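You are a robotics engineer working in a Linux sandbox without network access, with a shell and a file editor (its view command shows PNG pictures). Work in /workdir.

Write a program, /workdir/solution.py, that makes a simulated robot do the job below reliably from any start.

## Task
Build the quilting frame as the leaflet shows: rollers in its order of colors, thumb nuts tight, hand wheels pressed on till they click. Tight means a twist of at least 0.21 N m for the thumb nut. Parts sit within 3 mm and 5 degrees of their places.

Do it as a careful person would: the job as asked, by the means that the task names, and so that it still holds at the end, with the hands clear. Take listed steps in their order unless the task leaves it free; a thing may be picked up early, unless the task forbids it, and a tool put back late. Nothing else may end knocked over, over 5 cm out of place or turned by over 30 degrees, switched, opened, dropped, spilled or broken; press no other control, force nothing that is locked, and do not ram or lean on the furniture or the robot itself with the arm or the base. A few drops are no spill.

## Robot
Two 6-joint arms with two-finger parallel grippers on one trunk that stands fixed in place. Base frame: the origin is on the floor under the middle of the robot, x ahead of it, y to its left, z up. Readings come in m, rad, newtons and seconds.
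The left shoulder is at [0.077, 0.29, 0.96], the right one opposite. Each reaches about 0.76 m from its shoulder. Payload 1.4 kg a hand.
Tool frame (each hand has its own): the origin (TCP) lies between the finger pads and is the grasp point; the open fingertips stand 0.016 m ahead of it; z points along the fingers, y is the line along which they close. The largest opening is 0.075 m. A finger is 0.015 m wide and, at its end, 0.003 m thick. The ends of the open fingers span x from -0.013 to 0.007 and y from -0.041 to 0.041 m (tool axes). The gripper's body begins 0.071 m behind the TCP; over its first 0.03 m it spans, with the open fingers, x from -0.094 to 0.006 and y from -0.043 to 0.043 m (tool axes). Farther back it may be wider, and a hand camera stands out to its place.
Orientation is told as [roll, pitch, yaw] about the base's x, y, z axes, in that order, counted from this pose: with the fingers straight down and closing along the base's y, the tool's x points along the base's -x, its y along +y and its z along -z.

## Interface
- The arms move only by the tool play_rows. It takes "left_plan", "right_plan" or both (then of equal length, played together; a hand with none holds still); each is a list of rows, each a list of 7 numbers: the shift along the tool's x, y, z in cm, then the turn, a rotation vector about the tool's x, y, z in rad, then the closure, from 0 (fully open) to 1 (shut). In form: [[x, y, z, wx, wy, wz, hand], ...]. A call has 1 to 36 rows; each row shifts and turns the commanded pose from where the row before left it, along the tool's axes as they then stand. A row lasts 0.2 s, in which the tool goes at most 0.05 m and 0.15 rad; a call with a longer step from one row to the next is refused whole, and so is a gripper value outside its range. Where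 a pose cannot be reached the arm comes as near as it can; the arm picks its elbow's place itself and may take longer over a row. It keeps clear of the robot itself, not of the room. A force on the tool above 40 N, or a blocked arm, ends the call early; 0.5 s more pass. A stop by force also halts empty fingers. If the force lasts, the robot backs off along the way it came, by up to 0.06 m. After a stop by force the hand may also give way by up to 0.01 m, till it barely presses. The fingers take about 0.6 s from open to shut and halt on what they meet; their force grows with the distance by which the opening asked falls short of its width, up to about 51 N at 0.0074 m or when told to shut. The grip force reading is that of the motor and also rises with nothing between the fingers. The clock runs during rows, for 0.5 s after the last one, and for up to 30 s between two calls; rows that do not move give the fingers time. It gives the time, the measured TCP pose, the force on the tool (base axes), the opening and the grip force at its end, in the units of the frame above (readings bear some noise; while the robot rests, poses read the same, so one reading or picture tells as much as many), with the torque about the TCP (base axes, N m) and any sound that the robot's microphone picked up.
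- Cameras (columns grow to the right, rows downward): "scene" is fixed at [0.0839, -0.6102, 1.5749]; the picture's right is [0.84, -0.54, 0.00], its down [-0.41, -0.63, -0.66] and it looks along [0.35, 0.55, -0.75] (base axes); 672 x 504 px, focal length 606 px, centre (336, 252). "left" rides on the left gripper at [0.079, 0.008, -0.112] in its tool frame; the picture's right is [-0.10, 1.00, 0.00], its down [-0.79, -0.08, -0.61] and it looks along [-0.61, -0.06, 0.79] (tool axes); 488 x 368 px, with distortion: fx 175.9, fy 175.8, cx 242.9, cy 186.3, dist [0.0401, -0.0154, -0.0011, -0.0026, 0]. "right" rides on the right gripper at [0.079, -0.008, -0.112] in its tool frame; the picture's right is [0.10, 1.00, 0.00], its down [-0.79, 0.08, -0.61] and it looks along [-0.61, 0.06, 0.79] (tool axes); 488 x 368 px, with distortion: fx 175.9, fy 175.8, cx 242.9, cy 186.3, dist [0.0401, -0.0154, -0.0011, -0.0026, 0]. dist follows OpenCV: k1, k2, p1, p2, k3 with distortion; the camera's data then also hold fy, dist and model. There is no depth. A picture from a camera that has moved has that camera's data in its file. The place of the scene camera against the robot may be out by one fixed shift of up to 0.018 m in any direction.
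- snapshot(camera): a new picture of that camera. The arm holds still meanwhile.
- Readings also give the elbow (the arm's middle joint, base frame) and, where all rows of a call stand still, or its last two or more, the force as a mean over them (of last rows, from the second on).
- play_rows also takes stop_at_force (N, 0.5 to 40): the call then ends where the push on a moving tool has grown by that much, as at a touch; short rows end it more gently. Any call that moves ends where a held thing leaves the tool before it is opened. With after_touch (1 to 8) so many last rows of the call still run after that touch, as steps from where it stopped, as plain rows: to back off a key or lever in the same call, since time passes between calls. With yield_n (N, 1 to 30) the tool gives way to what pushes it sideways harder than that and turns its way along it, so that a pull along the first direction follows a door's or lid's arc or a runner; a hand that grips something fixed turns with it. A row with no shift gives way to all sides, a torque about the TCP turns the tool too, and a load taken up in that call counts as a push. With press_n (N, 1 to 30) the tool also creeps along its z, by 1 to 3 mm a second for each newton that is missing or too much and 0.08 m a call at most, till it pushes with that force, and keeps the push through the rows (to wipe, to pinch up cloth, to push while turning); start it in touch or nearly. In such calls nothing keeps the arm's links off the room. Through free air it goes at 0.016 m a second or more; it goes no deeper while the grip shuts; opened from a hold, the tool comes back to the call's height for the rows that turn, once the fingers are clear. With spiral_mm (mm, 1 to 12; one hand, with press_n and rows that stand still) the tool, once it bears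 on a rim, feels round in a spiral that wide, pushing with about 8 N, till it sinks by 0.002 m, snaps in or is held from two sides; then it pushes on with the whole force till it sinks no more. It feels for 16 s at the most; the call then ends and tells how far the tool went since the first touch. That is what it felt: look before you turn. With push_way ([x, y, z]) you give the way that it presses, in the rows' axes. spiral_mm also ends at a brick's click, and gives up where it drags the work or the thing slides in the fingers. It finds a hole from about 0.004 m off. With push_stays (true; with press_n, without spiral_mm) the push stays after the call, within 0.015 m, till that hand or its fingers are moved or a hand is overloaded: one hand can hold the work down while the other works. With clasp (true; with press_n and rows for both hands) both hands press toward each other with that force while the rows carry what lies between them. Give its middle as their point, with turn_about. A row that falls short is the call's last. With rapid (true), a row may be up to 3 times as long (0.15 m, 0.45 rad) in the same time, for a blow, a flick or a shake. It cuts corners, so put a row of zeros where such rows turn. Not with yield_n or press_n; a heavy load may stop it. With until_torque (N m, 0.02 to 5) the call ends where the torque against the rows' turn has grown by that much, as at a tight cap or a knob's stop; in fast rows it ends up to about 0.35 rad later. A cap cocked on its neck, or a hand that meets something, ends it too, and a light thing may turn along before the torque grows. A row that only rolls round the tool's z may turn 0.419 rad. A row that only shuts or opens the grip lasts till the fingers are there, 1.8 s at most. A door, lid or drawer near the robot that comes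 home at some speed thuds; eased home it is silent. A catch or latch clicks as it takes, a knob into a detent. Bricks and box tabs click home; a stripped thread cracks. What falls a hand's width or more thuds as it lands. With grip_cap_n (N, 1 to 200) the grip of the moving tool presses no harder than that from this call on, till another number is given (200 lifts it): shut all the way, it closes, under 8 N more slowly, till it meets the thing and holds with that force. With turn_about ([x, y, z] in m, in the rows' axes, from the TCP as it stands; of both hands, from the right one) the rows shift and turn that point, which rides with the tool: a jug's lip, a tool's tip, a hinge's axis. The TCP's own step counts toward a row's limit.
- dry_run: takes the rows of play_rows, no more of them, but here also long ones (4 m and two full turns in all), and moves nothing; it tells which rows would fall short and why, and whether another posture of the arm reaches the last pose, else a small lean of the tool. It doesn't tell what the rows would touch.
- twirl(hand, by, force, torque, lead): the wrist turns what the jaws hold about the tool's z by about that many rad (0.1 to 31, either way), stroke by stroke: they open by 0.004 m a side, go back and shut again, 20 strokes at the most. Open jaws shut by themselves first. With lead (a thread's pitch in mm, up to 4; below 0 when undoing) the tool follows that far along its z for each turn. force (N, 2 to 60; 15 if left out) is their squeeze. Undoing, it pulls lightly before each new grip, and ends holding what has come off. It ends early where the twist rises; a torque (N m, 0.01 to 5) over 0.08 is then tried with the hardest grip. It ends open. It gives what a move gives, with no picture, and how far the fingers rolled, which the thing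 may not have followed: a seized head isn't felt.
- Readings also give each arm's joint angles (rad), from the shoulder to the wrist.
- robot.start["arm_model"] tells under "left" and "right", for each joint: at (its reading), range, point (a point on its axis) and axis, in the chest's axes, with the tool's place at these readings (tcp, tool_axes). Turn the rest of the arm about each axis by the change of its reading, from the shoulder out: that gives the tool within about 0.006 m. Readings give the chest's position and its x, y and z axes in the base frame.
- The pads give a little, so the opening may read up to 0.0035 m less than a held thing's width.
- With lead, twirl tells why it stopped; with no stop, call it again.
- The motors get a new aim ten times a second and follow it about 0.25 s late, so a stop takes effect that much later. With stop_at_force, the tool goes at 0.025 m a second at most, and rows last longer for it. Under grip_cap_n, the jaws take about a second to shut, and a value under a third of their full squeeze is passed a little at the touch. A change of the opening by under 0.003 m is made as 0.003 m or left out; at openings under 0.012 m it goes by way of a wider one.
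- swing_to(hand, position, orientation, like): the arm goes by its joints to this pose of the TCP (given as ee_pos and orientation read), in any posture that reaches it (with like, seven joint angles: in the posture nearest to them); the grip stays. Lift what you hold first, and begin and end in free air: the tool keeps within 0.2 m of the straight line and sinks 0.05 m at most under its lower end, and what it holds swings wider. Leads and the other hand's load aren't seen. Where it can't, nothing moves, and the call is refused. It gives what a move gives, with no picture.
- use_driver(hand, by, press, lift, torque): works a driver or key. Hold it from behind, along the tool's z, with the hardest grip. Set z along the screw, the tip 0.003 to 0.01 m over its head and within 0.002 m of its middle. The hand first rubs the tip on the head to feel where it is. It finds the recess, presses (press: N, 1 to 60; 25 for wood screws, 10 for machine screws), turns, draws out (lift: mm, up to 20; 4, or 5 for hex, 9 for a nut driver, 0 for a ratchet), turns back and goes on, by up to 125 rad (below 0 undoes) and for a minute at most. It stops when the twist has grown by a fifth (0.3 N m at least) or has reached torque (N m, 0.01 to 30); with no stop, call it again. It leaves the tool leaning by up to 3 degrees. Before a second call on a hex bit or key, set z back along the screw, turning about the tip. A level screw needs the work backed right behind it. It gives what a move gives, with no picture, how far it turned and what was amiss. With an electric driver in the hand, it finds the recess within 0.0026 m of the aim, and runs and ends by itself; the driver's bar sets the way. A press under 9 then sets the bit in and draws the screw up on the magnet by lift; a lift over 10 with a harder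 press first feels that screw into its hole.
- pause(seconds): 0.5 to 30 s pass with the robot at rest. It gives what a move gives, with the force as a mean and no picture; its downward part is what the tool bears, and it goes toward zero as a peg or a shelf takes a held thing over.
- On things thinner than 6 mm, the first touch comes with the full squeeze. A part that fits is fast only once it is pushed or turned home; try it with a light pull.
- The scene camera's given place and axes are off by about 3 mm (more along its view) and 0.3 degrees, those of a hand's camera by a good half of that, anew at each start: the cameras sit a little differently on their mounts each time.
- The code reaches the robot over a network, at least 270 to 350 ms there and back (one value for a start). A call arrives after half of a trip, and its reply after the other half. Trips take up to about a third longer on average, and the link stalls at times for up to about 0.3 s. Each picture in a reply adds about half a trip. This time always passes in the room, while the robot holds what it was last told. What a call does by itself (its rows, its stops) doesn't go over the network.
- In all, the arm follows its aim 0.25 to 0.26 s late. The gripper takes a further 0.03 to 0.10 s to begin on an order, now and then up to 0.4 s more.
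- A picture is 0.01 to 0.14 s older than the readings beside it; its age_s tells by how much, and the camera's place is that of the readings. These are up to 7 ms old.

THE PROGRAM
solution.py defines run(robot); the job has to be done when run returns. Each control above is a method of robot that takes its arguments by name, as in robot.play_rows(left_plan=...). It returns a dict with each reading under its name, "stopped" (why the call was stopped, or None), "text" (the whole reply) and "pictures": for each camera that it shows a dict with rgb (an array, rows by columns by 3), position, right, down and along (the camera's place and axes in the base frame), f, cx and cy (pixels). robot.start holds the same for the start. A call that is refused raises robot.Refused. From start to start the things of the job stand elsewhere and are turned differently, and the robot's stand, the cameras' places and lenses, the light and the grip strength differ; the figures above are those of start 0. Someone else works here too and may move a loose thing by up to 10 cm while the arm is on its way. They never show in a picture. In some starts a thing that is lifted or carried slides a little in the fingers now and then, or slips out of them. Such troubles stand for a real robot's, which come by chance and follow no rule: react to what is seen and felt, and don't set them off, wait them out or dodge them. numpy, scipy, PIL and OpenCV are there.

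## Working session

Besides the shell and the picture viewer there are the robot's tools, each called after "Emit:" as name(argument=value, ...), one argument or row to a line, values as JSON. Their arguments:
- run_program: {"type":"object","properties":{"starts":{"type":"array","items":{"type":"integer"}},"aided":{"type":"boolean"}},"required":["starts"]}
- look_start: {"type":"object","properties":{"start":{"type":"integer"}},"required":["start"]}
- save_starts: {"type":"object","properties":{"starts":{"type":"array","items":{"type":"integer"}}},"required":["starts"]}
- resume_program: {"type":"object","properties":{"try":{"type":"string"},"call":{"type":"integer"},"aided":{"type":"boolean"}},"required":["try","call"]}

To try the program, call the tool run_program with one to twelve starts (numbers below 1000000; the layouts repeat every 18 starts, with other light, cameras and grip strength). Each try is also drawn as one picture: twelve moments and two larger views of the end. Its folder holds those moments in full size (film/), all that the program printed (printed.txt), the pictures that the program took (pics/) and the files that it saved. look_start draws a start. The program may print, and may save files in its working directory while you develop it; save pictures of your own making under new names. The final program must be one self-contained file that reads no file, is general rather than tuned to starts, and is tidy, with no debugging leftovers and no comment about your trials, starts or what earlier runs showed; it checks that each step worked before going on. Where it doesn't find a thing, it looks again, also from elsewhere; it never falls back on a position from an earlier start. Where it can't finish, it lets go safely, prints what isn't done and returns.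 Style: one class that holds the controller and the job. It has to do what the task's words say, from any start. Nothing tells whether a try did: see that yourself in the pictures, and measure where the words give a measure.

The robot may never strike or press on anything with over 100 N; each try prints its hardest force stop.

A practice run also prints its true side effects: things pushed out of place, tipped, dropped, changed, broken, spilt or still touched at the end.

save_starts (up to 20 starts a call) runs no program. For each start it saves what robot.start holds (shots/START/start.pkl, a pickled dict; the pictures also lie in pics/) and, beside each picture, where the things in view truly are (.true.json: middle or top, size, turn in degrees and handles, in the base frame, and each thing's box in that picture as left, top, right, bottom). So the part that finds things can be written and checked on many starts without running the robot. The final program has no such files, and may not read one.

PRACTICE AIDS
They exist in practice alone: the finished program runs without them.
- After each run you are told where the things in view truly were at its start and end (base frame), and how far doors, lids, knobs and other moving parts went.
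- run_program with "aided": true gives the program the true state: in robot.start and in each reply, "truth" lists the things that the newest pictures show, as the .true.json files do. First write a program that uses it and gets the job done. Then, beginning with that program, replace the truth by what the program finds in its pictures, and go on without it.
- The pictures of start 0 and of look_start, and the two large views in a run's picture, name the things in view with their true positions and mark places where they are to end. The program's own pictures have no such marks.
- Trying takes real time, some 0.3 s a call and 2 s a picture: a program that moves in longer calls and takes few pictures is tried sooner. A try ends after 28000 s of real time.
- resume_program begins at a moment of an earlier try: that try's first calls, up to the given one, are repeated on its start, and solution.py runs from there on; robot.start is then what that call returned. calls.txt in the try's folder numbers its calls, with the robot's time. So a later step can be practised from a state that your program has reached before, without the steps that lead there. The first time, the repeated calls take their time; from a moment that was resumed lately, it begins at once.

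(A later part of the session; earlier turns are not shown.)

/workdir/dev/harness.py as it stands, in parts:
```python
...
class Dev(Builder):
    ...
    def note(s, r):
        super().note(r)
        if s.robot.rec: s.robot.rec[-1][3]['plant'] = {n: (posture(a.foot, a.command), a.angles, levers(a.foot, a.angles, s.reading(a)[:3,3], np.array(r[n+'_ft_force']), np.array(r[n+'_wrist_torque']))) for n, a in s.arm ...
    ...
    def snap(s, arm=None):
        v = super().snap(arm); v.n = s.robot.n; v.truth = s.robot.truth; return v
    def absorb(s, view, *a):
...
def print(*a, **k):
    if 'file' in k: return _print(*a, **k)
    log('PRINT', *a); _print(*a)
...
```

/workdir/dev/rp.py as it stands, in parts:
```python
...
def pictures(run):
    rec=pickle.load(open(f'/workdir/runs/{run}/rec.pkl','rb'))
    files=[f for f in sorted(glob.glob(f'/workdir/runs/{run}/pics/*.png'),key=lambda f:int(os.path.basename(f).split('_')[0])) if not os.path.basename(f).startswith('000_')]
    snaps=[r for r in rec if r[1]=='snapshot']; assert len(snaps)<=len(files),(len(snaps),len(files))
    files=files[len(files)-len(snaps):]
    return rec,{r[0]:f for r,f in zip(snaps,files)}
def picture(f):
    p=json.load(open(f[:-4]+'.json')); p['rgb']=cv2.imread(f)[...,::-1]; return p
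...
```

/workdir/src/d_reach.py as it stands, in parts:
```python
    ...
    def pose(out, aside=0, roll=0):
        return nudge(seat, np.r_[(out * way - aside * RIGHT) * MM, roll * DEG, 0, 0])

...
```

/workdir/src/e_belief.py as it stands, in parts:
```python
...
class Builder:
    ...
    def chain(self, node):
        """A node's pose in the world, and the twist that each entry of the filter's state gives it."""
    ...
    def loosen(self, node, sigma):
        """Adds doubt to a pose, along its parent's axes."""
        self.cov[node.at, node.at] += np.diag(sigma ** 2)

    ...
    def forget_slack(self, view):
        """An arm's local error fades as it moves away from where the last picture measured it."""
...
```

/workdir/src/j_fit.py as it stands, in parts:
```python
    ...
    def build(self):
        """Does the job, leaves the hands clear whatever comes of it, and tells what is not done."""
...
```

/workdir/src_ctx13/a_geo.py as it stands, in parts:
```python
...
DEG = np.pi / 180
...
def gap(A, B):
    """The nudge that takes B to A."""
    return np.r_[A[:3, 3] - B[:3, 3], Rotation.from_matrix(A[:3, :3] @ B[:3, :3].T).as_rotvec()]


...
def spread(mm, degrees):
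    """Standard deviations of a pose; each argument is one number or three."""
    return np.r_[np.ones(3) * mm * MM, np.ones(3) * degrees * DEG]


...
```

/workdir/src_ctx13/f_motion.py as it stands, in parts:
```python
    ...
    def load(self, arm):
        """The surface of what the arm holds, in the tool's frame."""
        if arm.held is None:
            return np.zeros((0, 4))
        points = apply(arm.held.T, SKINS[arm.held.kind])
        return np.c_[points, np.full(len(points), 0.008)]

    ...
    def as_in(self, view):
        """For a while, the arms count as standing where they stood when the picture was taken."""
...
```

```bash
cd /workdir; cat dev/mk.sh; cat dev/harness.py; grep -c "# DEV" src/*.py; cat src/[a-y]_*.py | grep -v "# DEV" | awk 'length>120' | wc -l; cat src/[a-y]_*.py | grep -v "# DEV" | awk 'length>130' | wc -l; python3 -c "import pyflakes" ; python3 -c "import pycodestyle"; sed -n 1,30p src/a_geo.py
```

```text
#!/bin/bash
# mk.sh script.py [checkpoint ...]  -> solution.py (dev build); the checkpoint is picked by the robot's time
cd /workdir; cat src/[a-y]_*.py dev/harness.py $1 > solution.py; shift
python3 - "$@" <<P
import pickle,numpy,sys
cks={}
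for f in sys.argv[1:]:
    n,st=pickle.load(open(f,'rb')); print(f,'call',n); cks['/workdir/'+f]=(st['reply']['t'],list(st['reply']['left_ee_pos']))
open('solution.py','a').write('CK=%r\n'%cks)
P
python3 -m py_compile solution.py

# ================= dev harness
import pickle, time, json, os, sys
np.set_printoptions(precision=3, suppress=True, linewidth=200, legacy="1.25")
U = np.array([1e3]*3+[180/np.pi]*3)
LOG = open('log.txt', 'w')
def log(*a): print(*a, file=LOG, flush=True)
KIND = {'frame base':'base','side cheek':'cheek','cap rail':'rail','washer':'washer','hand wheel':'wheel','thumb nut':'nut'}
def true_pose(t):
    k = KIND.get(t['name'], t['name'].split()[0]); c = t['centre']
    T = shift(c[0], c[1], t['foot_top_z'][0]) @ turn(Z, (t['yaw']+90)*DEG)
    if k in COLORS: T = shift(*c) @ turn(Z, (t['yaw']+90)*DEG) @ shift(.0065, 0, 0)
    return k, T
class Proxy:
    def __init__(s, r, n=0): s.r = r; s.n = n; s.start = r.start; s.Refused = r.Refused; s.truth = r.start.get('truth'); s.rec = []
    def __getattr__(s, name):
        f = getattr(s.r, name)
        def call(**kw):
            s.n += 1; r = f(**kw)
            if r.get('truth'): s.truth = r['truth']
            s.rec.append((s.n, name, kw, {k: v for k, v in r.items() if k != 'pictures'}))
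            extra = {k: v for k, v in r.items() if 'sound' in k or 'heard' in k}
            if r.get('stopped') or extra: log('   !!', s.n, name, r.get('stopped'), extra)
            return r
        return call
class Dev(Builder):
    save_views = True
    def __getstate__(s): return {k: v for k, v in vars(s).items() if k not in ('robot', 'fetch', 'loose')}
    def say(s, *a): log(f'[{s.robot.n} t={s.reply.get("t",0):.0f} w={time.time()-T0:.0f}]', *a)
    def checkpoint(s, name):
        s.say('CHECKPOINT', name); st = s.__getstate__(); st.pop('views', 0); st['reply'] = {k: v for k, v in s.reply.items() if k != 'pictures'}
        pickle.dump((s.robot.n, st), open(f'ck_{name}.pkl', 'wb'))
    def note(s, r):
        super().note(r)
        if s.robot.rec: s.robot.rec[-1][3]['plant'] = {n: (posture(a.foot, a.command), a.angles, levers(a.foot, a.angles, s.reading(a)[:3,3], np.array(r[n+'_ft_force']), np.array(r[n+'_wrist_torque']))) for n, a in s.arms.items()}
    def find_again(s, t):
        s.checkpoint('lost%d' % s.robot.n); super().find_again(t); s.say('FIND', t.kind, 'lost' if t.lost else (t.T[:3,3], t.T[2,:3]), ['%.2f/%.2f' % (o.match, o.merit) for o in s.offers[:4]]); s.compare(t)
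    def close_up(s, f): s.say('CLOSEUP'); super().close_up(f); s.say('CLOSED'); s.compare(s.base)
    def slide_frame(s, T):
        s.say('SLIDE', (T[:2,3], round(heading(T)/DEG)), sorted([round(m, 2) for m, _ in getattr(s, 'options', [])])[-1:]); super().slide_frame(T); s.compare(s.base)
    def set_down(s, arm, T, R): s.say('SETDOWN', T[:3,3], T[2,:3], R[2,:3]); super().set_down(arm, T, R)
    def drag(s, t):
        s.say('DRAG', t.kind, s.pose(t)[:3,3]); s.checkpoint('drag%d' % s.robot.n); s.compare(t); r = super().drag(t); s.say('DRAGGED', r, s.pose(t)[:3,3]); s.compare(t); return r
    def pull(s, t, p):
        s.say('PULL', s.pose(t)[:3,3], p.arm.name, 'stroke', p.stroke, 'tilt %.0f' % (np.arccos(-p.tool[2,2])/DEG)); super().pull(t, p); s.say('PULLED', s.pose(t)[:3,3], '%.2f' % t.match)
    def plan_strokes(s, seat, bodies=None):
        p = super().plan_strokes(seat, bodies)
        if sys._getframe(1).f_code.co_name != 'tighten': return p
        s.say('STROKES', p.arm.name, 'span %.0f tilt %.0f' % ((p.begin-p.end)/DEG, np.arccos(-p.grasp.pose[2,2])/DEG)); return p
    def stroke(s, nut, plan, drag):
        s.compare(s.base); return super().stroke(nut, plan, drag)
    def feel_in(s, arm, way):
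        super().feel_in(arm, way); s.say('FEEL', (inv(s.pose(s.base)) @ s.pose(arm.held))[:3,3]*1e3, [v for k, v in s.reply.items() if 'first touch' in k])
    def install(s, f):
        super().install(f); s.checkpoint('k%d' % sum(g.done for st in s.stages for g in st))
    def survey(s):
        super().survey(); s.say('lost', [t.kind for t in s.things if t.lost]); s.checkpoint('survey')
    def put(s, f):
        s.say('PUT', f.kind, f.seat[:3,3]); super().put(f); s.say('SEATED', f.kind, 'out %.1f match %.2f shown %.0f paint %.2f' % (s.seated[0]*1e3, *s.seated[1:])); s.compare(f.thing)
    def snap(s, arm=None):
        v = super().snap(arm); v.n = s.robot.n; v.truth = s.robot.truth; return v
    def absorb(s, view, *a):
        A = s.pose(view.camera); held = [(a.held, a.held.T) for a in s.arms.values() if a.held]
        super().absorb(view, *a)
        s.say('look', view.n, view.arm.name if view.arm else 'scene', 'jump', gap(view.T, A)*U, ' '.join('%s%.0f/%.0f' % (t.kind[:2], t.match*10, t.shown) for t in s.things if not t.lost and t.shown > 3),
              *['held moved %s' % (gap(t.T, T)*U) for t, T in held])
        if s.save_views:
            k = 2; im = cv2.resize(view.rgb[..., ::-1].astype(np.uint8), None, fx=k, fy=k, interpolation=cv2.INTER_CUBIC)
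            for e, r in view.edges:
                for p, x in zip((e.pixels+.5)*k-.5, np.abs(r)):
                    if abs(p).max() < 5000: cv2.circle(im, tuple(np.rint(p*8).astype(int)), 6, (0,255,0) if x < .5 else (0,255,255) if x < 1 else (0,0,255), -1, cv2.LINE_AA, 3)
            cv2.imwrite(f'o{view.n:04d}.jpg', im[::-1, ::-1] if view.arm else im, [1, 88])
    def steer(s, arm, T, **o):
        r = super().steer(arm, T, **o)
        s.say('  steer', arm.name[0], 'err', (gap(s.pose(arm.tool), T)*U).round(1), 'F', s.reply[arm.name+'_ft_force'], 'z %.1f' % ((s.pose(arm.tool)[2,3]-TABLE)*1e3))
        return r
    def take(s, thing, plan):
        s.say('TAKE', thing.kind, s.pose(thing)[:3,3], plan.arm.name, 'merit %.2f' % plan.merit, plan.grasp.pose[:3,3]*1e3, 'w %.0f tilt %.0f' % (plan.grasp.width*1e3, np.arccos(-(s.pose(thing) @ plan.start @ plan.grasp.pose)[2,2])/DEG))
        super().take(thing, plan); s.compare(thing)
    def release(s, arm, *a):
        t = arm.held; s.compare(t); super().release(arm, *a)
    def set_jaws(s, openings, **o):
        super().set_jaws(openings, **o)
        s.say('  jaws', [(a.name[0], round(w, 4), a.opening, s.reply[a.name+'_gripper_force']) for a, w in openings])
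    def compare(s, thing):
        c = [true_pose(t) + (t,) for t in s.robot.truth or []]; c = [x for x in c if x[0] == thing.kind]
        if c:
            P = s.pose(thing); _, T, t = min(c, key=lambda x: norm(x[1][:3,3]-P[:3,3]))
            s.say('  truth', thing.kind, 'belief-true', ((P[:3,3]-T[:3,3])*1e3).round(1), 'yaw %.1f' % (heading(P)/DEG), *[v for k, v in t.items() if k not in ('box','size','name')])
T0 = time.time()
_print = print
def print(*a, **k):
    if 'file' in k: return _print(*a, **k)
    log('PRINT', *a); _print(*a)
def upgrade(b):
    if len(b.stages) != 6: b.stages = make_stages([f.kind for f in b.stages[1]])
    for st, new in zip(b.stages, make_stages([f.kind for f in b.stages[1]])):
        for f, g in zip(st, new): vars(f).update({k: v for k, v in vars(g).items() if k not in ('thing', 'done')})
    for a in b.arms.values(): vars(a).setdefault('grasp', None); vars(a).setdefault('flops', [])
    for t in b.things: vars(t).setdefault('origin', t.T)
    vars(b).setdefault('halt', ''); b.table.fence[0].paint = PAINT['robot']
def begin(robot, ck=None):
    if ck:
        n, st = pickle.load(open(ck, 'rb')); b = Dev.__new__(Dev); vars(b).update(st); b.robot = Proxy(robot, n)
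        for a in b.arms.values(): vars(a).setdefault('trips', 5); vars(a).setdefault('way_out', None); vars(b).setdefault('heard', '')
        vars(b.table).setdefault('backdrop', [box((b.table.near, b.table.near + 0.5), both(1), (-0.03, 0), 'table'), b.table.fence[-1]]); upgrade(b)
        return b
    return Dev(Proxy(robot))
def run(robot):
    import traceback
    def miss(f):
        st = pickle.load(open(f, 'rb'))[1]; s = robot.start
        if 'left_ee_pos' in s: return sum(norm(np.subtract(s[n + '_ee_pos'], st['reply'][n + '_ee_pos'])) for n in ARMS)
        return min([norm((links(a.foot, a.angles)[-1] @ a.mount)[:3, 3] - s['pictures'][n]['position']) for n, a in st['arms'].items() if n in s['pictures']] + [0.002])
    ck = min(CK, key=miss) if CK else None; log('CK', ck)
    b = begin(robot, ck)
    try: script(b)
    except Exception: log(traceback.format_exc()); print(traceback.format_exc()[-500:])
    finally: pickle.dump(b.robot.rec, open('rec.pkl', 'wb'))
src/a_geo.py:0
src/b_shapes.py:0
src/c_vision.py:0
src/d_reach.py:0
src/e_belief.py:2
src/f_motion.py:0
src/g_finding.py:2
src/h_handling.py:1
src/i_job.py:2
src/j_fit.py:5
38
2
"""Builds the quilting frame: cheeks, rollers, cap rails, washers, thumb nuts and hand wheels.

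Every thing is a few convex solids. Their outlines are matched to the edges in each picture, and one
Kalman filter holds the places of all things together with the errors of the arms and cameras.
Grasps and paths are chosen by inverse kinematics against a height map of what stands on the table.
"""
import itertools
from contextlib import contextmanager, suppress
from types import SimpleNamespace as Bag

import cv2
import numpy as np
from scipy.spatial import ConvexHull
from scipy.spatial.transform import Rotation

MM = 1e-3
DEG = np.pi / 180
TABLE = 0.74
ARMS = ("left", "right")
X, Y, Z = range(3)


# ---------------------------------------------------------------- poses

def frame(R=np.eye(3), p=(0, 0, 0)):
    T = np.eye(4)
    T[:3, :3], T[:3, 3] = R, p
    return T

Traceback (most recent call last):
  File "<string>", line 1, in <module>
    import pyflakes
ModuleNotFoundError: No module named 'pyflakes'
Traceback (most recent call last):
  File "<string>", line 1, in <module>
    import pycodestyle
ModuleNotFoundError: No module named 'pycodestyle'
```

```bash
cd /workdir; cat src/d_reach.py
```

```text
# ---------------------------------------------------------------- grasps and free space

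def grasps(width, height, ahead, places=(0,), flips=(0,), tilts=(0, 55), within=np.eye(4), widest=STROKE, sink=0, back=0):
    """Tool poses in a thing's frame: the fingers cross its middle plane at the height and reach ahead beyond that.

    They open no wider than widest, hold the thing nearer to their back edge by back, and go down by sink at the
    last, onto what the thing lies on.
    """
    return [(within @ pointing((x, 0, height(tilt)), flip, tilt) @ shift(-back, 0, ahead - FINGERTIP),
             width, widest, sink, 0.25 * min(tilt ** 2, 1) + 4 * abs(x) + 200 * sink)
            for x, flip, tilt in itertools.product(places, flips, np.arange(tilts[0], tilts[1] + 1, 5) * DEG)]


def low_grasps(width, floor, ahead, **more):
    """Grasps whose lowest corner stays at the floor height."""
    return grasps(width, lambda tilt: floor + ahead * np.cos(tilt) + 0.007 * abs(np.sin(tilt)), ahead, **more)


def grasp_table(rows):
    fields = [("pose", float, (4, 4))] + [(name, float) for name in ("width", "widest", "sink", "cost")]
    return np.array(rows, fields).view(np.recarray)


def make_grasps():
    """For each part its usual grasps, and those with the further ones that take it when it has fallen over."""
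    either = dict(flips=(0, np.pi))
    usual = {
        "cheek": grasps(0.02, lambda tilt: 0.036, 0.012, places=(-0.03, 0, 0.03)),
        "rail": low_grasps(0.02, 0.003, 0.006, places=(-0.04, -0.02, 0, 0.02, 0.04), tilts=(0, 45)),
        "washer": [row for tilt in range(0, 56, 5) for row in
                   grasps(0.022, lambda _: 0.001, 0.0045, tilts=(tilt, tilt), back=0.003 * np.sin(tilt * DEG))],
        "nut": low_grasps(0.0266, 0.0035, 0.006),
        "wheel": low_grasps(0.0306, 0.003, 0.005, tilts=(-30, 55)),
    }
    for tilt in (0, 10, 20, 30, 40, 50, 55):
        corner = shift(max(0.007 * np.cos(tilt * DEG) - MM / np.tan(max(tilt, 1) * DEG), 0), 0, 0)
        usual["washer"] += low_grasps(0.022, 0.002, 0, tilts=(tilt, tilt), within=corner, sink=0.004)
    for color in COLORS:
        usual[color] = grasps(0.025, lambda tilt: 0, 0.006, places=(-0.04, -0.02, 0, 0.02, 0.04), tilts=(0, 45), **either)
    further = {
        "cheek": low_grasps(CHEEK_HEIGHT, 0.003, 0.006, places=both(0.029), tilts=(0, 45), **either,
                            within=inv(LIES["cheek"][1]) @ shift(0, -CHEEK_HEIGHT / 2, 0)),
        "rail": low_grasps(RAIL_HEIGHT, 0.0115, 0.004, places=(-0.03, 0, 0.03), tilts=(0, 25), **either,
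                           within=inv(LIES["rail"][1]) @ shift(0, -RAIL_HEIGHT / 2, 0)),
    }
    for x in both(0.029):
        tooth = shift(x, 0, 0) @ turn(Z, 90 * DEG)
        further["cheek"] += low_grasps(0.0448, 0.0445, 0.004, tilts=(-50, 80), within=tooth, widest=0.0535)
    for kind, width in (("nut", 0.0266), ("wheel", 0.0306)):
        further[kind] = [row for within in (np.eye(4), inv(LIES[kind][-1]))
                         for row in low_grasps(width, 0.003, 0.005, tilts=(-90, 90), within=within)]
    return ({kind: grasp_table(rows) for kind, rows in usual.items()},
            {kind: grasp_table(rows + further.get(kind, [])) for kind, rows in usual.items()})


def jaws_for(grasp, spare):
    return np.minimum(grasp.width + 2 * spare, grasp.widest)


FINGERTIP = 0.016
GRASPS, ALL_GRASPS = make_grasps()
BACKING = grasp_table(grasps(0, lambda tilt: 0, 0, tilts=(-30, 45)))
TWINS = {"cheek": turn(Z, np.array([0, np.pi])), "rail": turn(Z, np.array([0, np.pi])),
         **dict.fromkeys(ROUND, turn(Z, np.arange(0, 360, 10) * DEG)),
         **dict.fromkeys(COLORS, turn(X, np.arange(-50, 51, 10) * DEG))}
# How a fallen part may be laid down besides upright: its roll as it is let go, and the roll at which it comes to rest.
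DROPS = {"cheek": [(90, 90)], "rail": [(45, 0), (90, 90)], **dict.fromkeys(("nut", "wheel"), [(20, 0), (90, 90), (105, 90)])}


def padded(solids, step, margin):
    """Surface points, each with the distance that it likes to keep from other things."""
    points = skin(solids, step)
    return np.c_[points, np.full(len(points), margin)]


FINGER_SKINS = {side: np.vstack([padded(solids[:1], 0.005, 0.005), padded(solids[1:], 0.011, 0.009)])
                for side, solids in FINGERS.items()}
HAND_SKIN = np.vstack([padded(PALM, 0.013, 0.012), padded(LENS, 0.008, 0.01)])
TIP_CORNERS = np.array(list(itertools.product((-0.006, 0.007), both(0.003), [FINGERTIP])))
HAND_CORNERS = np.vstack([PALM[0].corners, LENS[0].corners])
LIMB_SKINS = {i: padded(solids, 0.035, 0.025) for i, solids in LIMBS.items()}
HOOKS = np.array([pointing((0, 0, 0), 0, tilt * DEG) @ turn(Z, roll * DEG) @ shift(0, 0, -FINGERTIP)
                  for tilt in range(0, 71, 5) for roll in (-90, 0, 90)])
HOOKS[:, :3, 3] -= [tips[tips[:, 2] < tips[:, 2].min() + MM].mean(0) for tips in apply(HOOKS, TIP_CORNERS)]
ELBOW_ROOM = np.array([0.2, 0.2, 0.35, 0.15, 0.2, 0.15])


def clearance(points, bodies, most=0.04):
    """The distance of each point from the table's plane and the nearest body; never overrated."""
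    distance = np.minimum(points[:, 2] - TABLE, most)
    low = np.flatnonzero(points[:, 2] < TABLE + 0.15)
    for T, solids in bodies:
        corners = apply(T, np.vstack([solid.corners for solid in solids]))
        first, last = corners.min(0) - most, corners.max(0) + most
        near = low if last[2] < TABLE + 0.15 else np.arange(len(points))
        for k in (Y, X, Z):
            near = near[np.abs(points[near, k] - (first[k] + last[k]) / 2) < (last[k] - first[k]) / 2]
        local = apply(inv(T), points[near])
        for solid in solids:
            close = norm(local - solid.centre) < solid.radius + most
            depth = (local[close] @ solid.planes[:, :3].T + solid.planes[:, 3]).max(1)
            distance[near[close]] = np.minimum(distance[near[close]], depth)
    return distance


def room(root, angles, opening, bodies, load=np.zeros((0, 4)), extra=0):
    """For each posture, the least distance of arm and load from the bodies, as a share of the distance liked."""
    frames = links(root, angles)
    parts = [(frames[-1], np.vstack([HAND_SKIN, load]))] + [(frames[i], points) for i, points in LIMB_SKINS.items()]
    for side, points in FINGER_SKINS.items():
        parts.append((frames[-1].copy(), points))
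        parts[-1][0][:, :3, 3] += side / 2 * np.reshape(opening, (-1, 1)) * frames[-1][:, :3, Y]
    points = np.concatenate([apply(T, part[:, :3]) for T, part in parts], 1)
    liked = np.concatenate([part[:, 3] for _, part in parts]) + extra
    return (clearance(points.reshape(-1, 3), bodies).reshape(len(angles), -1) / liked).min(1)


def limits(arm):
    """The readings between which both the joints themselves and their readings stay in range."""
    return JOINT_LOW - np.minimum(arm.joints.T, 0), JOINT_HIGH - np.maximum(arm.joints.T, 0)


def comfort(arm, angles):
    """How far the postures keep from the joints' limits, as a share of what is liked."""
    low, high = limits(arm)
    return (np.minimum(angles - low, high - angles) / ELBOW_ROOM).min(-1)


def levers(root, angles, point, force, torque=0):
    """The torque that each joint gives for a force at a point and a torque, for one posture or many."""
    return np.stack([np.sum((np.cross(point - F[..., :3, 3], force) + torque) * F[..., :3, k], -1)
                     for F, k in zip(links(root, angles), JOINT_AXES)], -1)


def longest_run(good):
    """The length and first index of the longest run of true values round a circle."""
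    lengths = [np.argmin(np.r_[np.roll(good, -i), False]) for i in range(len(good))]
    return max(lengths), int(np.argmax(lengths))


HOVER, LOW_HOVER = 0.07, 0.035
GRASP_GAP, RELEASE_GAP, TURNING_GAP = 0.007, 0.005, 0.016
UP, RIGHT = np.array([0.0, 0, 1]), np.array([0.0, -1, 0])


# ---------------------------------------------------------------- the job

INVENTORY = ({"base": 1}, {"leaflet": 1, "orange": 1, "blue": 1, "cheek": 2, "rail": 2},
             {"cradle": 1, "white": 1, "strip": 1, "wheel": 3, "nut": 4, "washer": 4})
PARTS = ("base", "cheek", *COLORS, "rail", "washer", "nut", "wheel")
HOLDERS = {"washer": ("strip", (0.11, 0.008), [shift(x, 0, RIB_TOP) for x in (-0.081, -0.027, 0.027, 0.081)]),
           "white": ("cradle", (0.03, 0.07), [shift(0, y, CRADLE_AXIS) for y in SLOTS])}
CHEEK_TOP = BOARD_TOP + CHEEK_HEIGHT
RAIL_TOP = CHEEK_TOP + RAIL_HEIGHT
FLOORS = (0, BOARD_TOP, CHEEK_TOP, RAIL_TOP)
AXLE_HEIGHT = CHEEK_TOP - NOTCH_DEPTH + JOURNAL
STUDS = list(itertools.product((STUD_X, -STUD_X), (STUD_Y, -STUD_Y)))
THREAD, PITCH, TIGHT = 0.006, 0.001, 0.21
BORE = 0.014
MISSES = ((0, 0), (1, 0), (-1, 0), (0, 1), (0, -1), (2, 0), (-2, 0), (1, -1), (-1, 1), (1, 1), (-1, -1))


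def fitting(kind, seat, entry, steps, short=0, way=UP):
    """A part's seat on the base and the poses that lead there.

    The part meets the frame at the distance entry along the way, and is let go short of the seat. Each step is that
    distance, a shift to the left (all in mm) and a roll in degrees that lifts the part's left end.
    """
    def pose(out, aside=0, roll=0):
        return nudge(seat, np.r_[(out * way - aside * RIGHT) * MM, roll * DEG, 0, 0])

    first = np.atleast_1d(steps[0])
    return Bag(kind=kind, seat=seat, way=way, goal=pose(short), rest=pose(short * (kind == "nut")),
               entry=entry * MM, rise=(entry - short + 20) * MM * way,
               approach=[pose(first[0] + out, *first[1:]) for out in (15, 7, 3)],
               steps=[pose(*np.atleast_1d(step)) for step in steps], thing=None, done=False)


def make_stages(colors):
    """The leaflet's steps; those of one stage are done with the frame at one stand.

    A roller dips its left end between the cheeks and slides up to the left one, so that its right end clears too.
    A rail leans outward on its studs to pass the ends of the rollers.
    """
    cheeks = [fitting("cheek", shift(0, y, BOARD_TOP), 87, [92, 89, 86, 83, 79, 70, 50, 30, 12, 4, -1])
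              for y in (STUD_Y, -STUD_Y)]
    rollers = [fitting(color, shift(x, 0, AXLE_HEIGHT) @ turn(Z, 90 * DEG), 18,
                       [(26, -3, -3), (22, -3, -3), (18, -3, -3), (14, -3, -3), (14, 3, -3), (10, 3, -2), (5, 0, -1), (1, -1), (-1, -1)])
               for color, x in zip(colors, NOTCHES)]
    rails = [fitting("rail", shift(0, side * STUD_Y, CHEEK_TOP), 32,
                     [37, 34, 31, 28, 24, *((out, 4.5 * side) for out in (14, 7, 2, -1.5)), -1.5]) for side in (1, -1)]
    washers = [fitting("washer", shift(x, y, RAIL_TOP), 18, [23, 20, 17, 14, 11, 8], short=8) for x, y in STUDS]
    nuts = [fitting("nut", shift(x, y, RAIL_TOP + WASHER_HEIGHT), 16, [21, 18, 15, 12, 8, 4], short=6) for x, y in STUDS]
    wheels = [fitting("wheel", shift(x, LONG_END + BORE, AXLE_HEIGHT) @ turn(X, 90 * DEG), 14, [18, 15, 13, 10, 7, 3], way=RIGHT)
              for x in NOTCHES[::-1]]
    return [cheeks, rollers, rails + washers, nuts[::2], nuts[1::2], wheels]
```

```bash
cd /workdir; cat > src/z_run.py <<'E'


def run(robot):
    Builder(robot).build()
E
cat > dev/final.sh <<'E'
#!/bin/bash
# final.sh [out] -> the tidy program
cd /workdir; out=${1:-solution.py}
cat src/[a-z]_*.py | grep -v '# DEV$' > $out
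python3 -m py_compile $out && python3 dev/unused.py $out
E
chmod +x dev/final.sh
cat > dev/unused.py <<'E'
import ast, sys, collections
src = open(sys.argv[1]).read(); tree = ast.parse(src)
used = collections.Counter()
for n in ast.walk(tree):
    if isinstance(n, ast.Name) and isinstance(n.ctx, ast.Load): used[n.id] += 1
    if isinstance(n, ast.Attribute) and isinstance(n.ctx, ast.Load): used[n.attr] += 1
for n in ast.walk(tree):
    if isinstance(n, (ast.FunctionDef, ast.ClassDef)) and not used[n.name] and n.name not in ('run', '__init__'): print('unused def', n.name)
    if isinstance(n, ast.Name) and isinstance(n.ctx, ast.Store) and not used[n.id] and n.id != '_': print('unused name', n.id, n.lineno)
    if isinstance(n, ast.Attribute) and isinstance(n.ctx, ast.Store) and not used[n.attr]: print('unused attr', n.attr, n.lineno)
    if isinstance(n, ast.alias) and not used[(n.asname or n.name)]: print('unused import', n.name)
    if isinstance(n, ast.FunctionDef):
        loads = {m.id for m in ast.walk(n) if isinstance(m, ast.Name) and isinstance(m.ctx, ast.Load)}
        for a in n.args.args:
            if a.arg not in loads and a.arg != 'self': print('unused arg', n.name, a.arg)
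        for m in ast.walk(n):
            if isinstance(m, ast.Name) and isinstance(m.ctx, ast.Store) and m.id not in loads and m.id != '_': print('unused local', n.name, m.id)
print(len(src.splitlines()), 'lines; long:', [i + 1 for i, l in enumerate(src.splitlines()) if len(l) > 130])
E
dev/final.sh v/final.py; grep -n "say(\|DEV" v/final.py; ls -la v/dry_*.txt | awk '{print $8,$9}'
```

```text
2265 lines; long: [741, 1777]
15:26 v/dry_024_start13.txt
15:27 v/dry_024_start14.txt
11:24 v/dry_027_start37.txt
11:25 v/dry_027_start39.txt
11:25 v/dry_027_start42.txt
17:49 v/dry_027_start43.txt
15:20 v/dry_027_start45.txt
15:27 v/dry_027_start51.txt
15:29 v/dry_027_start52.txt
15:29 v/dry_027_start53.txt
17:46 v/dry_028_start54.txt
17:46 v/dry_028_start55.txt
17:47 v/dry_028_start56.txt
17:47 v/dry_028_start57.txt
17:49 v/dry_028_start58.txt
17:49 v/dry_028_start59.txt
17:49 v/dry_028_start60.txt
11:17 v/dry_028_start61.txt
15:20 v/dry_028_start62.txt
11:17 v/dry_028_start63.txt
15:21 v/dry_028_start64.txt
15:26 v/dry_028_start66.txt
15:31 v/dry_x83.txt
```

```bash
cd /workdir; grep -n "look\|PULL\|PRINT\|DRAG\|truth" runs/031_start78/log.txt | sed -n 1,60p | cut -c1-230
```

```text
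3:[16 t=38 w=32] look 11 left jump [-8.27  -5.411 -1.709 -0.944 -2.593  1.662] ba8/510
4:[16 t=38 w=33] look 8 right jump [-7.449 12.303 -4.038  3.514 -5.075 -1.694] ba9/464
5:[16 t=38 w=33] look 6 right jump [-0.786  0.069  0.28   0.007 -0.325 -0.032] ba9/375
6:[16 t=38 w=33] look 16 scene jump [ 8.165 -0.248 12.941 -0.127 -0.144  0.047] ba9/270
7:[16 t=38 w=33] look 13 left jump [ 0.25  -1.222  1.143  0.071  0.006  0.186] ba8/271
8:[16 t=38 w=33] look 1 scene jump [ 0.408  0.335  0.094 -0.018  0.02   0.001] ba9/182
9:[16 t=38 w=33] look 4 right jump [0. 0. 0. 0. 0. 0.] ba5/126
10:[16 t=38 w=33] look 15 left jump [0. 0. 0. 0. 0. 0.] 
11:[16 t=38 w=50] look 8 right jump [-13.19   10.747  -4.511   3.565  -5.171  -1.746] ba9/465 le8/222 or3/116 bl7/144 ch8/143 ch8/127 ra9/66 ra10/63
12:[16 t=38 w=52] look 16 scene jump [ 9.36  -0.292  5.41  -0.249 -0.124  0.   ] ba7/268 le8/518 or7/98 bl3/98 ch9/82 ch9/124 ra9/67 ra8/66
13:[16 t=38 w=52] look 6 right jump [-0.517  1.273  0.708  0.051 -0.046 -0.172] ba9/356 le4/99 or5/127 bl4/87 ch8/181 ch8/141 ra9/79 ra8/113
14:[16 t=38 w=53] look 11 left jump [ 1.406 -8.038 -0.263 -0.617 -2.54   2.001] ba8/500 le4/192 or6/112 bl7/138 ch8/88 ch6/50 ra8/9 ra6/37
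15:[16 t=38 w=53] look 1 scene jump [-0.033 -0.228  0.086  0.017 -0.005 -0.002] ba7/180 le8/517 or7/93 bl3/94 ch8/33 ch8/66 ra9/66 ra9/66
16:[16 t=38 w=54] look 4 right jump [-0.107 -1.816 -0.201  0.054 -0.349 -0.487] ba9/75 le5/230 ch8/121 ch9/126 ra9/123 ra9/116
17:[16 t=38 w=54] look 13 left jump [ 1.031 -0.44   1.258  0.073  0.033  0.147] ba9/268 le5/219 or7/119 bl6/123 ch8/30 ch6/26 ra6/9 ra6/14
18:[16 t=38 w=55] look 15 left jump [-1.237 -0.328  0.189 -0.281  0.098 -0.187] le6/131 or8/109 bl8/133
19:[16 t=38 w=79] look 16 scene jump [-3.611 -3.105  6.653 -0.057 -0.195  0.075] ba9/268 le8/514 or9/79 bl9/78 ch9/81 ch9/124 ra9/66 ra9/66 cr8/147 wh7/68 st8/38 wh8/17 wh8/17 wh8/17 nu10/5 nu8/20 nu8/22 nu10/6 wa9/18 wa9/13 wa9/2
20:[16 t=38 w=82] look 8 right jump [-12.152  10.718  -6.16    3.631  -5.283  -1.647] ba9/470 le5/224 or4/84 bl9/89 ch8/148 ch8/123 ra9/65 ra9/62 cr8/79 wh7/91 st8/47 wh9/15 wh9/8 wh9/14 nu8/19 wa7/9 wa8/4 wa7/8
21:[16 t=38 w=83] look 1 scene jump [ 0.396  0.364 -0.3   -0.017  0.013 -0.   ] ba8/181 le8/516 or9/75 bl9/74 ch9/31 ch9/65 ra9/66 ra9/66 cr8/141 wh8/78 st8/65 wh8/17 wh8/18 wh8/17 nu8/19 nu9/21 nu8/22 nu8/19 wa9/28 wa9/25 wa9/27 
22:[16 t=38 w=85] look 11 left jump [ 1.721 -6.25  -0.986 -0.754 -2.516  1.941] ba8/496 le4/185 or8/86 bl8/112 ch8/84 ch6/52 ra6/6 ra8/36 cr8/156 wh6/119 st8/47 wh7/38 wh8/6 wh9/16 nu7/4 wa7/11
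23:[16 t=38 w=86] look 6 right jump [-1.32   1.556  0.307  0.092 -0.156 -0.175] ba9/354 le4/101 or5/110 bl4/72 ch8/186 ch7/138 ra9/78 ra8/113 cr7/57 wh9/73 st8/27 wh7/7 wh9/5 nu8/31 nu9/20 wa7/7 wa7/6 wa8/5
24:[16 t=38 w=87] look 13 left jump [ 1.315 -1.102  1.205  0.104  0.147  0.167] ba9/269 le6/220 or7/95 bl8/98 ch8/30 ch7/25 ra7/9 ra7/12 cr7/153 wh8/104 st7/72 wh7/27 wh7/15 wh6/9 wa9/29 wa8/26 wa6/22
25:[16 t=38 w=88] look 15 left jump [-0.49  -1.138 -0.512 -0.324  0.049 -0.09 ] le6/132 or9/98 bl9/121 cr7/86 wh7/116 st8/118 wh6/28 wh7/20 wh5/21 wa7/41 wa8/20 wa8/28 wa6/14
26:[16 t=38 w=89] look 4 right jump [-0.176 -1.732 -0.563  0.102 -0.578 -0.503] ba9/76 le5/231 ch8/120 ch9/124 ra8/123 ra8/117 nu8/35 nu8/27
31:[16 t=38 w=91] DRAG nut [ 0.752 -0.329  0.74 ]
33:[16 t=38 w=91]   truth nut belief-true [331.8  30.1   0.1] yaw 0.0 [0.42, -0.359, 0.748] 23.0 0 [0.74, 0.757]
34:[16 t=38 w=92] PULL [ 0.752 -0.329  0.74 ] right stroke 0.026 tilt 60
35:[20 t=82 w=112] look 20 right jump [4.799 4.098 2.976 0.273 0.048 0.089] ra3/37 ra5/59 nu1/10
36:PRINT Mishap: the nut is no longer in its place.
39:[28 t=101 w=125] look 24 right jump [-3.445  0.505 -1.616 -0.062  0.275 -0.036] ba4/8 ch8/51 ch9/44 ra7/74 ra9/83
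40:[28 t=101 w=125] look 26 right jump [-1.622  1.423 -0.763  0.144 -0.015 -0.011] ba8/61 ch8/48 ch8/88 ra9/80 ra6/72
41:[28 t=101 w=125] look 28 scene jump [-0.284  0.104  0.008 -0.005 -0.013  0.   ] ba9/267 or9/79 bl9/77 ch9/81 ch9/124 ra9/66 ra9/66 cr8/160 wh8/77 st8/58 wh8/17 wh8/18 wh8/17 nu10/4 nu9/21 nu1/7 wa9/28 wa9/25 wa9/26 wa9/22
42:[31 t=101 w=140] look 29 scene jump [-0.218  0.117  0.012 -0.006 -0.01  -0.002] ba9/268 or9/79 bl9/76 ch9/81 ch9/124 ra9/66 ra9/66 cr8/156 wh8/77 st9/58 wh9/17 wh8/18 wh8/17 nu10/3 nu9/21 nu3/7 wa9/28 wa9/25 wa9/27 wa9/22
43:[31 t=101 w=141] look 30 scene jump [-0.192  0.083  0.019 -0.004 -0.009 -0.   ] ba9/268 or9/79 bl9/76 ch9/81 ch9/124 ra9/66 ra9/66 cr8/157 wh8/76 st9/58 wh9/17 wh8/18 wh8/17 nu10/3 nu8/21 nu2/7 wa9/28 wa9/25 wa9/27 wa9/22
44:[31 t=101 w=141] look 31 scene jump [-0.179  0.089  0.018 -0.004 -0.008 -0.001] ba9/267 or9/79 bl9/76 ch9/80 ch9/124 ra9/66 ra9/66 cr8/156 wh8/76 st8/58 wh8/17 wh8/17 wh8/17 nu10/3 nu8/21 nu2/7 wa9/28 wa9/25 wa9/27 wa9/22
47:[31 t=101 w=144]   truth nut belief-true [273.1  76.9   0.1] yaw -0.0 [0.479, -0.406, 0.748] -26.0 0 [0.74, 0.757]
48:[31 t=101 w=144] DRAG nut [ 0.752 -0.329  0.74 ]
50:[31 t=101 w=144]   truth nut belief-true [273.1  76.9   0.1] yaw -0.0 [0.479, -0.406, 0.748] -26.0 0 [0.74, 0.757]
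51:[31 t=101 w=145] PULL [ 0.752 -0.329  0.74 ] right stroke 0.026 tilt 60
52:[33 t=120 w=152] look 33 right jump [-0.393  0.646  1.466  0.03   0.135  0.057] ra3/50 ra5/65 nu0/5
56:[41 t=136 w=165] look 41 right jump [ 0.236 -0.265 -0.537  0.19   0.092  0.119] ra5/62 ra7/78 nu2/22
57:[41 t=136 w=165] PULLED [ 0.735 -0.328  0.74 ] 0.16
58:[41 t=136 w=166] PULL [ 0.735 -0.328  0.74 ] right stroke 0.026 tilt 55
59:[43 t=139 w=168] look 43 right jump [-0.55   0.087  0.145  0.087  0.108  0.024] ra5/62 ra7/77 nu6/21
60:PRINT Mishap: the nut has moved.
62:[45 t=143 w=170] DRAG nut [ 0.75  -0.328  0.74 ]
64:[45 t=143 w=170]   truth nut belief-true [271.3  77.7   0.1] yaw 0.0 [0.479, -0.406, 0.748] -26.0 0 [0.74, 0.757]
65:[45 t=143 w=171] PULL [ 0.75  -0.328  0.74 ] right stroke 0.026 tilt 60
66:[47 t=145 w=173] look 47 right jump [ 0.168 -0.084  1.339 -0.015  0.079  0.036] ra3/50 ra6/65 nu7/17
70:[55 t=162 w=184] look 55 right jump [ 0.174  0.713 -0.759  0.126  0.052  0.012] ra5/65 ra7/80 nu6/33
71:[55 t=162 w=184] PULLED [ 0.733 -0.329  0.74 ] 0.60
72:[55 t=162 w=184] PULL [ 0.733 -0.329  0.74 ] right stroke 0.026 tilt 55
73:[57 t=165 w=187] look 57 right jump [-0.058  0.558  0.174  0.043  0.066  0.035] ra5/63 ra7/77 nu6/32
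77:[65 t=181 w=198] look 65 right jump [-0.064  0.293  0.509  0.048  0.075  0.088] ra6/77 ra8/93 nu5/42
78:[65 t=181 w=198] PULLED [ 0.714 -0.327  0.74 ] 0.47
79:[65 t=181 w=198] DRAGGED True [ 0.714 -0.327  0.74 ]
80:[65 t=181 w=198]   truth nut belief-true [234.7  78.9   0.1] yaw 0.0 [0.479, -0.406, 0.748] -26.0 0 [0.74, 0.757]
82:[65 t=181 w=199] DRAG wheel [0.757 0.212 0.74 ]
84:[65 t=181 w=199]   truth wheel belief-true [-2.3 -1.5  0.1] yaw -0.1 [0.759, 0.214, 0.749] 10.0 0 [0.74, 0.758]
85:[65 t=181 w=200] DRAGGED False [0.757 0.212 0.74 ]
```

```bash
cd /workdir; sed -n 30,144p src/a_geo.py
```

```text
def shift(x, y, z):
    return frame(p=(x, y, z))


def turn(axis, angle):
    """The rotation about a coordinate axis, for one angle or an array of them."""
    T = np.tile(np.eye(4), np.shape(angle) + (1, 1))
    i, j = (axis + 1) % 3, (axis + 2) % 3
    T[..., i, i] = T[..., j, j] = np.cos(angle)
    T[..., j, i] = np.sin(angle)
    T[..., i, j] = -T[..., j, i]
    return T


def inv(T):
    return np.linalg.inv(T)


def apply(T, P):
    """Points carried by one pose, or by each of many."""
    moved = np.asarray(P) @ np.swapaxes(T[..., :3, :3], -1, -2)
    return moved + (T[:3, 3] if T.ndim == 2 else T[..., None, :3, 3])


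def norm(v):
    return np.linalg.norm(v, axis=-1)


def unit(v):
    return v / np.maximum(norm(v), 1e-12)[..., None]


def nudge(T, d):
    """The pose shifted by d[:3] and turned about its own origin by the rotation vector d[3:]."""
    return frame(Rotation.from_rotvec(d[3:]).as_matrix() @ T[:3, :3], T[:3, 3] + d[:3])


def gap(A, B):
    """The nudge that takes B to A."""
    return np.r_[A[:3, 3] - B[:3, 3], Rotation.from_matrix(A[:3, :3] @ B[:3, :3].T).as_rotvec()]


def between(A, B, count):
    """Evenly spaced poses after A, the last of them B."""
    d = gap(B, A)
    return np.array([nudge(A, d * (i + 1) / count) for i in range(count)])


def heading(T):
    return np.arctan2(T[1, 0], T[0, 0])


def spread(mm, degrees):
    """Standard deviations of a pose; each argument is one number or three."""
    return np.r_[np.ones(3) * mm * MM, np.ones(3) * degrees * DEG]


# ---------------------------------------------------------------- arms

DOWN = turn(Y, np.pi)
SHOULDER = {"left": shift(0.06, 0.3, 0), "right": shift(0.06, -0.3, 0)}
UPPER_ARM, FOREARM, WRIST, HAND = 0.264, (0.245, 0, 0.06), 0.074, (-0.044, 0, -0.1663)
JOINT_AXES = (Z, Y, Y, Y, X, Z)
JOINT_LOW = np.array([-2.583, -1.535, -1.14, -3.106, -1.535, -2.059])
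JOINT_HIGH = np.array([2.583, 2.059, 1.483, -0.05, 1.535, 2.059])
BACKLASH = np.array([0.1, 0, 0, 0.04, 0.09, 0.07]) * DEG
WRIST_SAG = np.array([0, 0, 0, 0.3, 0.8, 0]) * DEG
FRICTION = np.array([0.001, 0.005, 0.003, 0.01, 0.008, 0.01])
STIFFNESS = np.array([350, 350, 350, 40, 30, 10])
STROKE = 0.075


def links(root, angles):
    """The frames of the six joints and of the tool, for one posture or many."""
    steps = ((0, 0, 0), (0.02, 0, 0), (0, 0, UPPER_ARM), FOREARM, (0, 0, -WRIST), (0, 0, 0))
    frames = [root]
    for i, (axis, step) in enumerate(zip(JOINT_AXES, steps)):
        frames.append(frames[-1] @ shift(*step) @ turn(axis, angles[..., i]))
    return frames[1:] + [frames[-1] @ shift(*HAND) @ DOWN]


def posture(root, T, straightest=-np.pi):
    """The joint angles for tool poses; a pose out of reach gives an elbow past its limit, or the straightest asked."""
    W = inv(root) @ T @ DOWN @ inv(shift(*HAND))
    swing = np.arctan2(W[..., 1, 3], W[..., 0, 3])
    M = turn(Z, -swing) @ W
    pitch = np.arctan2(M[..., 0, 2], M[..., 2, 2])
    out, up = M[..., 0, 3] + WRIST * np.sin(pitch) - 0.02, M[..., 2, 3] + WRIST * np.cos(pitch)
    d, a, b, crook = np.hypot(out, up), UPPER_ARM, norm(FOREARM), np.arctan2(FOREARM[0], FOREARM[2])
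    elbow = np.maximum(np.arccos(np.clip((d * d - a * a - b * b) / (2 * a * b), -1, 1)) - crook, straightest)
    shoulder = np.arctan2(out, up) - np.arctan2(b * np.sin(elbow + crook), a + b * np.cos(elbow + crook))
    lean, roll = np.arcsin(np.clip(-M[..., 1, 2], -1, 1)), np.arctan2(M[..., 1, 0], M[..., 1, 1])
    return np.stack([swing, shoulder, elbow, pitch - shoulder - elbow, lean, roll], -1)


def droop(root, angles):
    """How far the hand's weight bends the wrist joints."""
    frames = links(root, angles)
    mass = (frames[-1] @ (-0.04, 0, -0.11, 1))[..., :3]
    torque = [np.sum(np.cross(mass - F[..., :3, 3], (0, 0, -8.8)) * F[..., :3, k], -1)
              for F, k in zip(frames, JOINT_AXES)]
    return WRIST_SAG * np.stack(torque, -1)


def along_pads(T, way):
    """The direction nearest to the way in which the open fingers of a tool pose slip on or off a thing."""
    return unit(way - T[:3, Y] * (T[:3, Y] @ way))


def pointing(position, yaw, tilt):
    """A tool pose with the fingers tipped forward from straight down."""
    return shift(*position) @ turn(Z, yaw) @ turn(Y, -tilt) @ DOWN
```

```bash
cd /workdir; cat dev/off.py dev/rp.py; ls runs/031_start78 | head -40; ls runs/031_start78/pics | head -30; cat dev/x12.py
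```

```text
import os,sys,glob
os.chdir('/workdir/v')
src=''.join(open(f).read() for f in sorted(glob.glob('/workdir/src/[a-y]_*.py')))+open('/workdir/dev/harness.py').read()
exec(compile(src,'all','exec'))
os.chdir('/workdir')
def load(ck):
    n,st=pickle.load(open(ck,'rb'));b=Dev.__new__(Dev);vars(b).update(st);b.robot=Bag(n=n,truth=None);upgrade(b);return b
exec(open('/workdir/dev/off.py').read())
def pictures(run):
    rec=pickle.load(open(f'/workdir/runs/{run}/rec.pkl','rb'))
    files=[f for f in sorted(glob.glob(f'/workdir/runs/{run}/pics/*.png'),key=lambda f:int(os.path.basename(f).split('_')[0])) if not os.path.basename(f).startswith('000_')]
    snaps=[r for r in rec if r[1]=='snapshot']; assert len(snaps)<=len(files),(len(snaps),len(files))
    files=files[len(files)-len(snaps):]
    return rec,{r[0]:f for r,f in zip(snaps,files)}
def picture(f):
    p=json.load(open(f[:-4]+'.json')); p['rgb']=cv2.imread(f)[...,::-1]; return p
class Done(Exception): pass
class Replay:
    """Gives the recorded replies; an extra snapshot that the record lacks raises Skip."""
    def __init__(s,run,n,last=10**9): s.all,s.pics=pictures(run); s.by={r[0]:r for r in s.all}; s.n=n; s.truth=None; s.rec=[]; s.last=last; s.Refused=Done
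    def next(s,name):
        s.n+=1
        if s.n>s.last or s.n not in s.by: raise Done()
        n,nm,kw,r=s.by[s.n]; assert nm==name,(s.n,nm,name)
        if r.get('truth'): s.truth=r['truth']
        return kw,dict(r)
    def snapshot(s,camera):
        kw,r=s.next('snapshot'); assert kw['camera']==camera; r['pictures']={camera:picture(s.pics[s.n])}; return r
    def play_rows(s,**k): return s.next('play_rows')[1]
calls.txt
ck_drag16.pkl
ck_drag31.pkl
ck_drag45.pkl
ck_drag65.pkl
ck_lost22.pkl
ck_survey.pkl
film
film.png
log.txt
o0001.jpg
o0004.jpg
o0006.jpg
o0008.jpg
o0011.jpg
o0013.jpg
o0015.jpg
o0016.jpg
o0020.jpg
o0024.jpg
o0026.jpg
o0028.jpg
o0029.jpg
o0030.jpg
o0031.jpg
o0033.jpg
o0041.jpg
o0043.jpg
o0047.jpg
o0055.jpg
o0057.jpg
o0065.jpg
pics
printed.txt
rec.pkl
solution.py
000_left.json
000_left.png
000_right.json
000_right.png
000_scene.json
000_scene.png
001_scene.json
001_scene.png
006_right.json
006_right.png
008_right.json
008_right.png
011_right.json
011_right.png
016_left.json
016_left.png
018_left.json
018_left.png
021_left.json
021_left.png
022_scene.json
022_scene.png
028_right.json
028_right.png
033_right.json
033_right.png
035_right.json
035_right.png
038_scene.json
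038_scene.png
def script(b):
    b.survey()
    for t in b.loose('nut') + b.loose('wheel'):
        if b.handiness(t, b.pose(t)) < 0.3:
            b.persist(b.drag, t); b.say('HANDY', b.handiness(t, b.pose(t)))
    b.clear_hands()
```

```bash
cd /workdir; cat > dev/q44.py <<'E'
exec(open('/workdir/dev/rp.py').read())
run, ck = sys.argv[1], sys.argv[2]
rec, pics = pictures(run); by = {r[0]: r for r in rec}
for n in map(int, sys.argv[3:]):
    for sg in (None, spread(3, 0.7), spread(6, 1.5)):
        b = load(f'runs/{run}/{ck}.pkl'); b.save_views = False; b.say = lambda *a: None
        m = max(k for k in by if k < n and by[k][1] == 'play_rows'); b.robot.rec = []
        b.note(by[m][3]); arm = b.arms[by[n][2]['camera']]
        b.robot.snapshot = lambda camera: {'pictures': {camera: picture(pics[n])}}
        v = b.snap(arm); A = b.pose(arm.lens); T0_ = b.pose(arm.tool)
        with b.as_in(v):
            b.forget_slack(v)
            if sg is None:
                _, e = b.chain(arm.tool); C = e @ b.cov @ e.T; J = np.eye(6); J[:3, 3:] = np.cross(T0_[:3,3], np.eye(3)).T * -1
                print('angles', arm.angles/DEG, 'offs', arm.joints.T/DEG, 'sd', np.sqrt(np.diag(J @ C @ J.T))*U)
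            else: b.loosen(arm.tool, sg)
            b.absorb(v, 0.35)
        print(n, 'cam', (gap(v.T, A)*U).round(1), 'tool', (gap(b.pose(arm.tool), T0_)*U).round(1), ' '.join('%s%.0f/%.0f' % (t.kind[:2], t.match*10, t.shown) for t in b.things if not t.lost and t.shown > 3))
E
python3 dev/q44.py 031_start78 ck_survey 20 33 43
```

```text
angles [ -6.363  81.931 -51.363 -84.004   3.371 -85.367] offs [-0.12  -0.177 -0.045 -5.633  0.413 -1.883] sd [1.966 2.064 2.569 0.337 0.258 0.289]
20 cam [-8.3  2.1 -0.5 -0.4  0.3  0.3] tool [-5.4  1.5 -1.1 -0.4  0.2  0.3] ra6/54 ra7/69 nu6/24
20 cam [-7.2  3.8  3.2  0.2  1.  -0.2] tool [-7.   3.7  1.1  0.2  0.9 -0.1] ra8/56 ra9/70 nu6/19
20 cam [-6.7  3.3  5.2  0.8  1.2 -0.4] tool [-7.9  3.5  1.8  0.8  1.2 -0.3] ra9/56 ra9/70 nu6/21
angles [ -6.49   82.814 -52.43  -83.842   3.574 -85.687] offs [-0.12  -0.177 -0.045 -5.633  0.413 -1.883] sd [1.979 2.069 2.573 0.338 0.258 0.289]
33 cam [-8.9  1.7 -0.5 -0.4  0.3  0.3] tool [-5.8  1.1 -1.1 -0.4  0.2  0.3] ra6/55 ra7/68 nu5/23
33 cam [-8.   3.6  3.8  0.3  0.9 -0.1] tool [-7.7  3.6  1.6  0.3  0.9 -0.1] ra8/57 ra9/71 nu6/21
33 cam [-7.7  3.1  5.4  0.8  1.1 -0.2] tool [-8.6  3.5  2.2  0.8  1.1 -0.2] ra9/56 ra9/71 nu5/21
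angles [ -6.552  77.244 -43.71  -82.855   3.384 -85.958] offs [-0.12  -0.177 -0.045 -5.633  0.413 -1.883] sd [1.972 2.01  2.529 0.328 0.259 0.287]
43 cam [2.9 3.5 2.4 0.3 0.1 0.4] tool [2.  3.4 3.9 0.2 0.  0.4] ra5/60 ra7/76 nu7/21
43 cam [-4.8  2.9  3.   0.6  0.7  0.3] tool [-4.3  3.9  1.1  0.6  0.6  0.3] ra9/66 ra10/82 nu1/23
43 cam [-4.6  2.6  3.7  0.9  0.8  0.2] tool [-4.8  3.8  1.2  0.9  0.7  0.2] ra9/66 ra10/82 nu1/23
```

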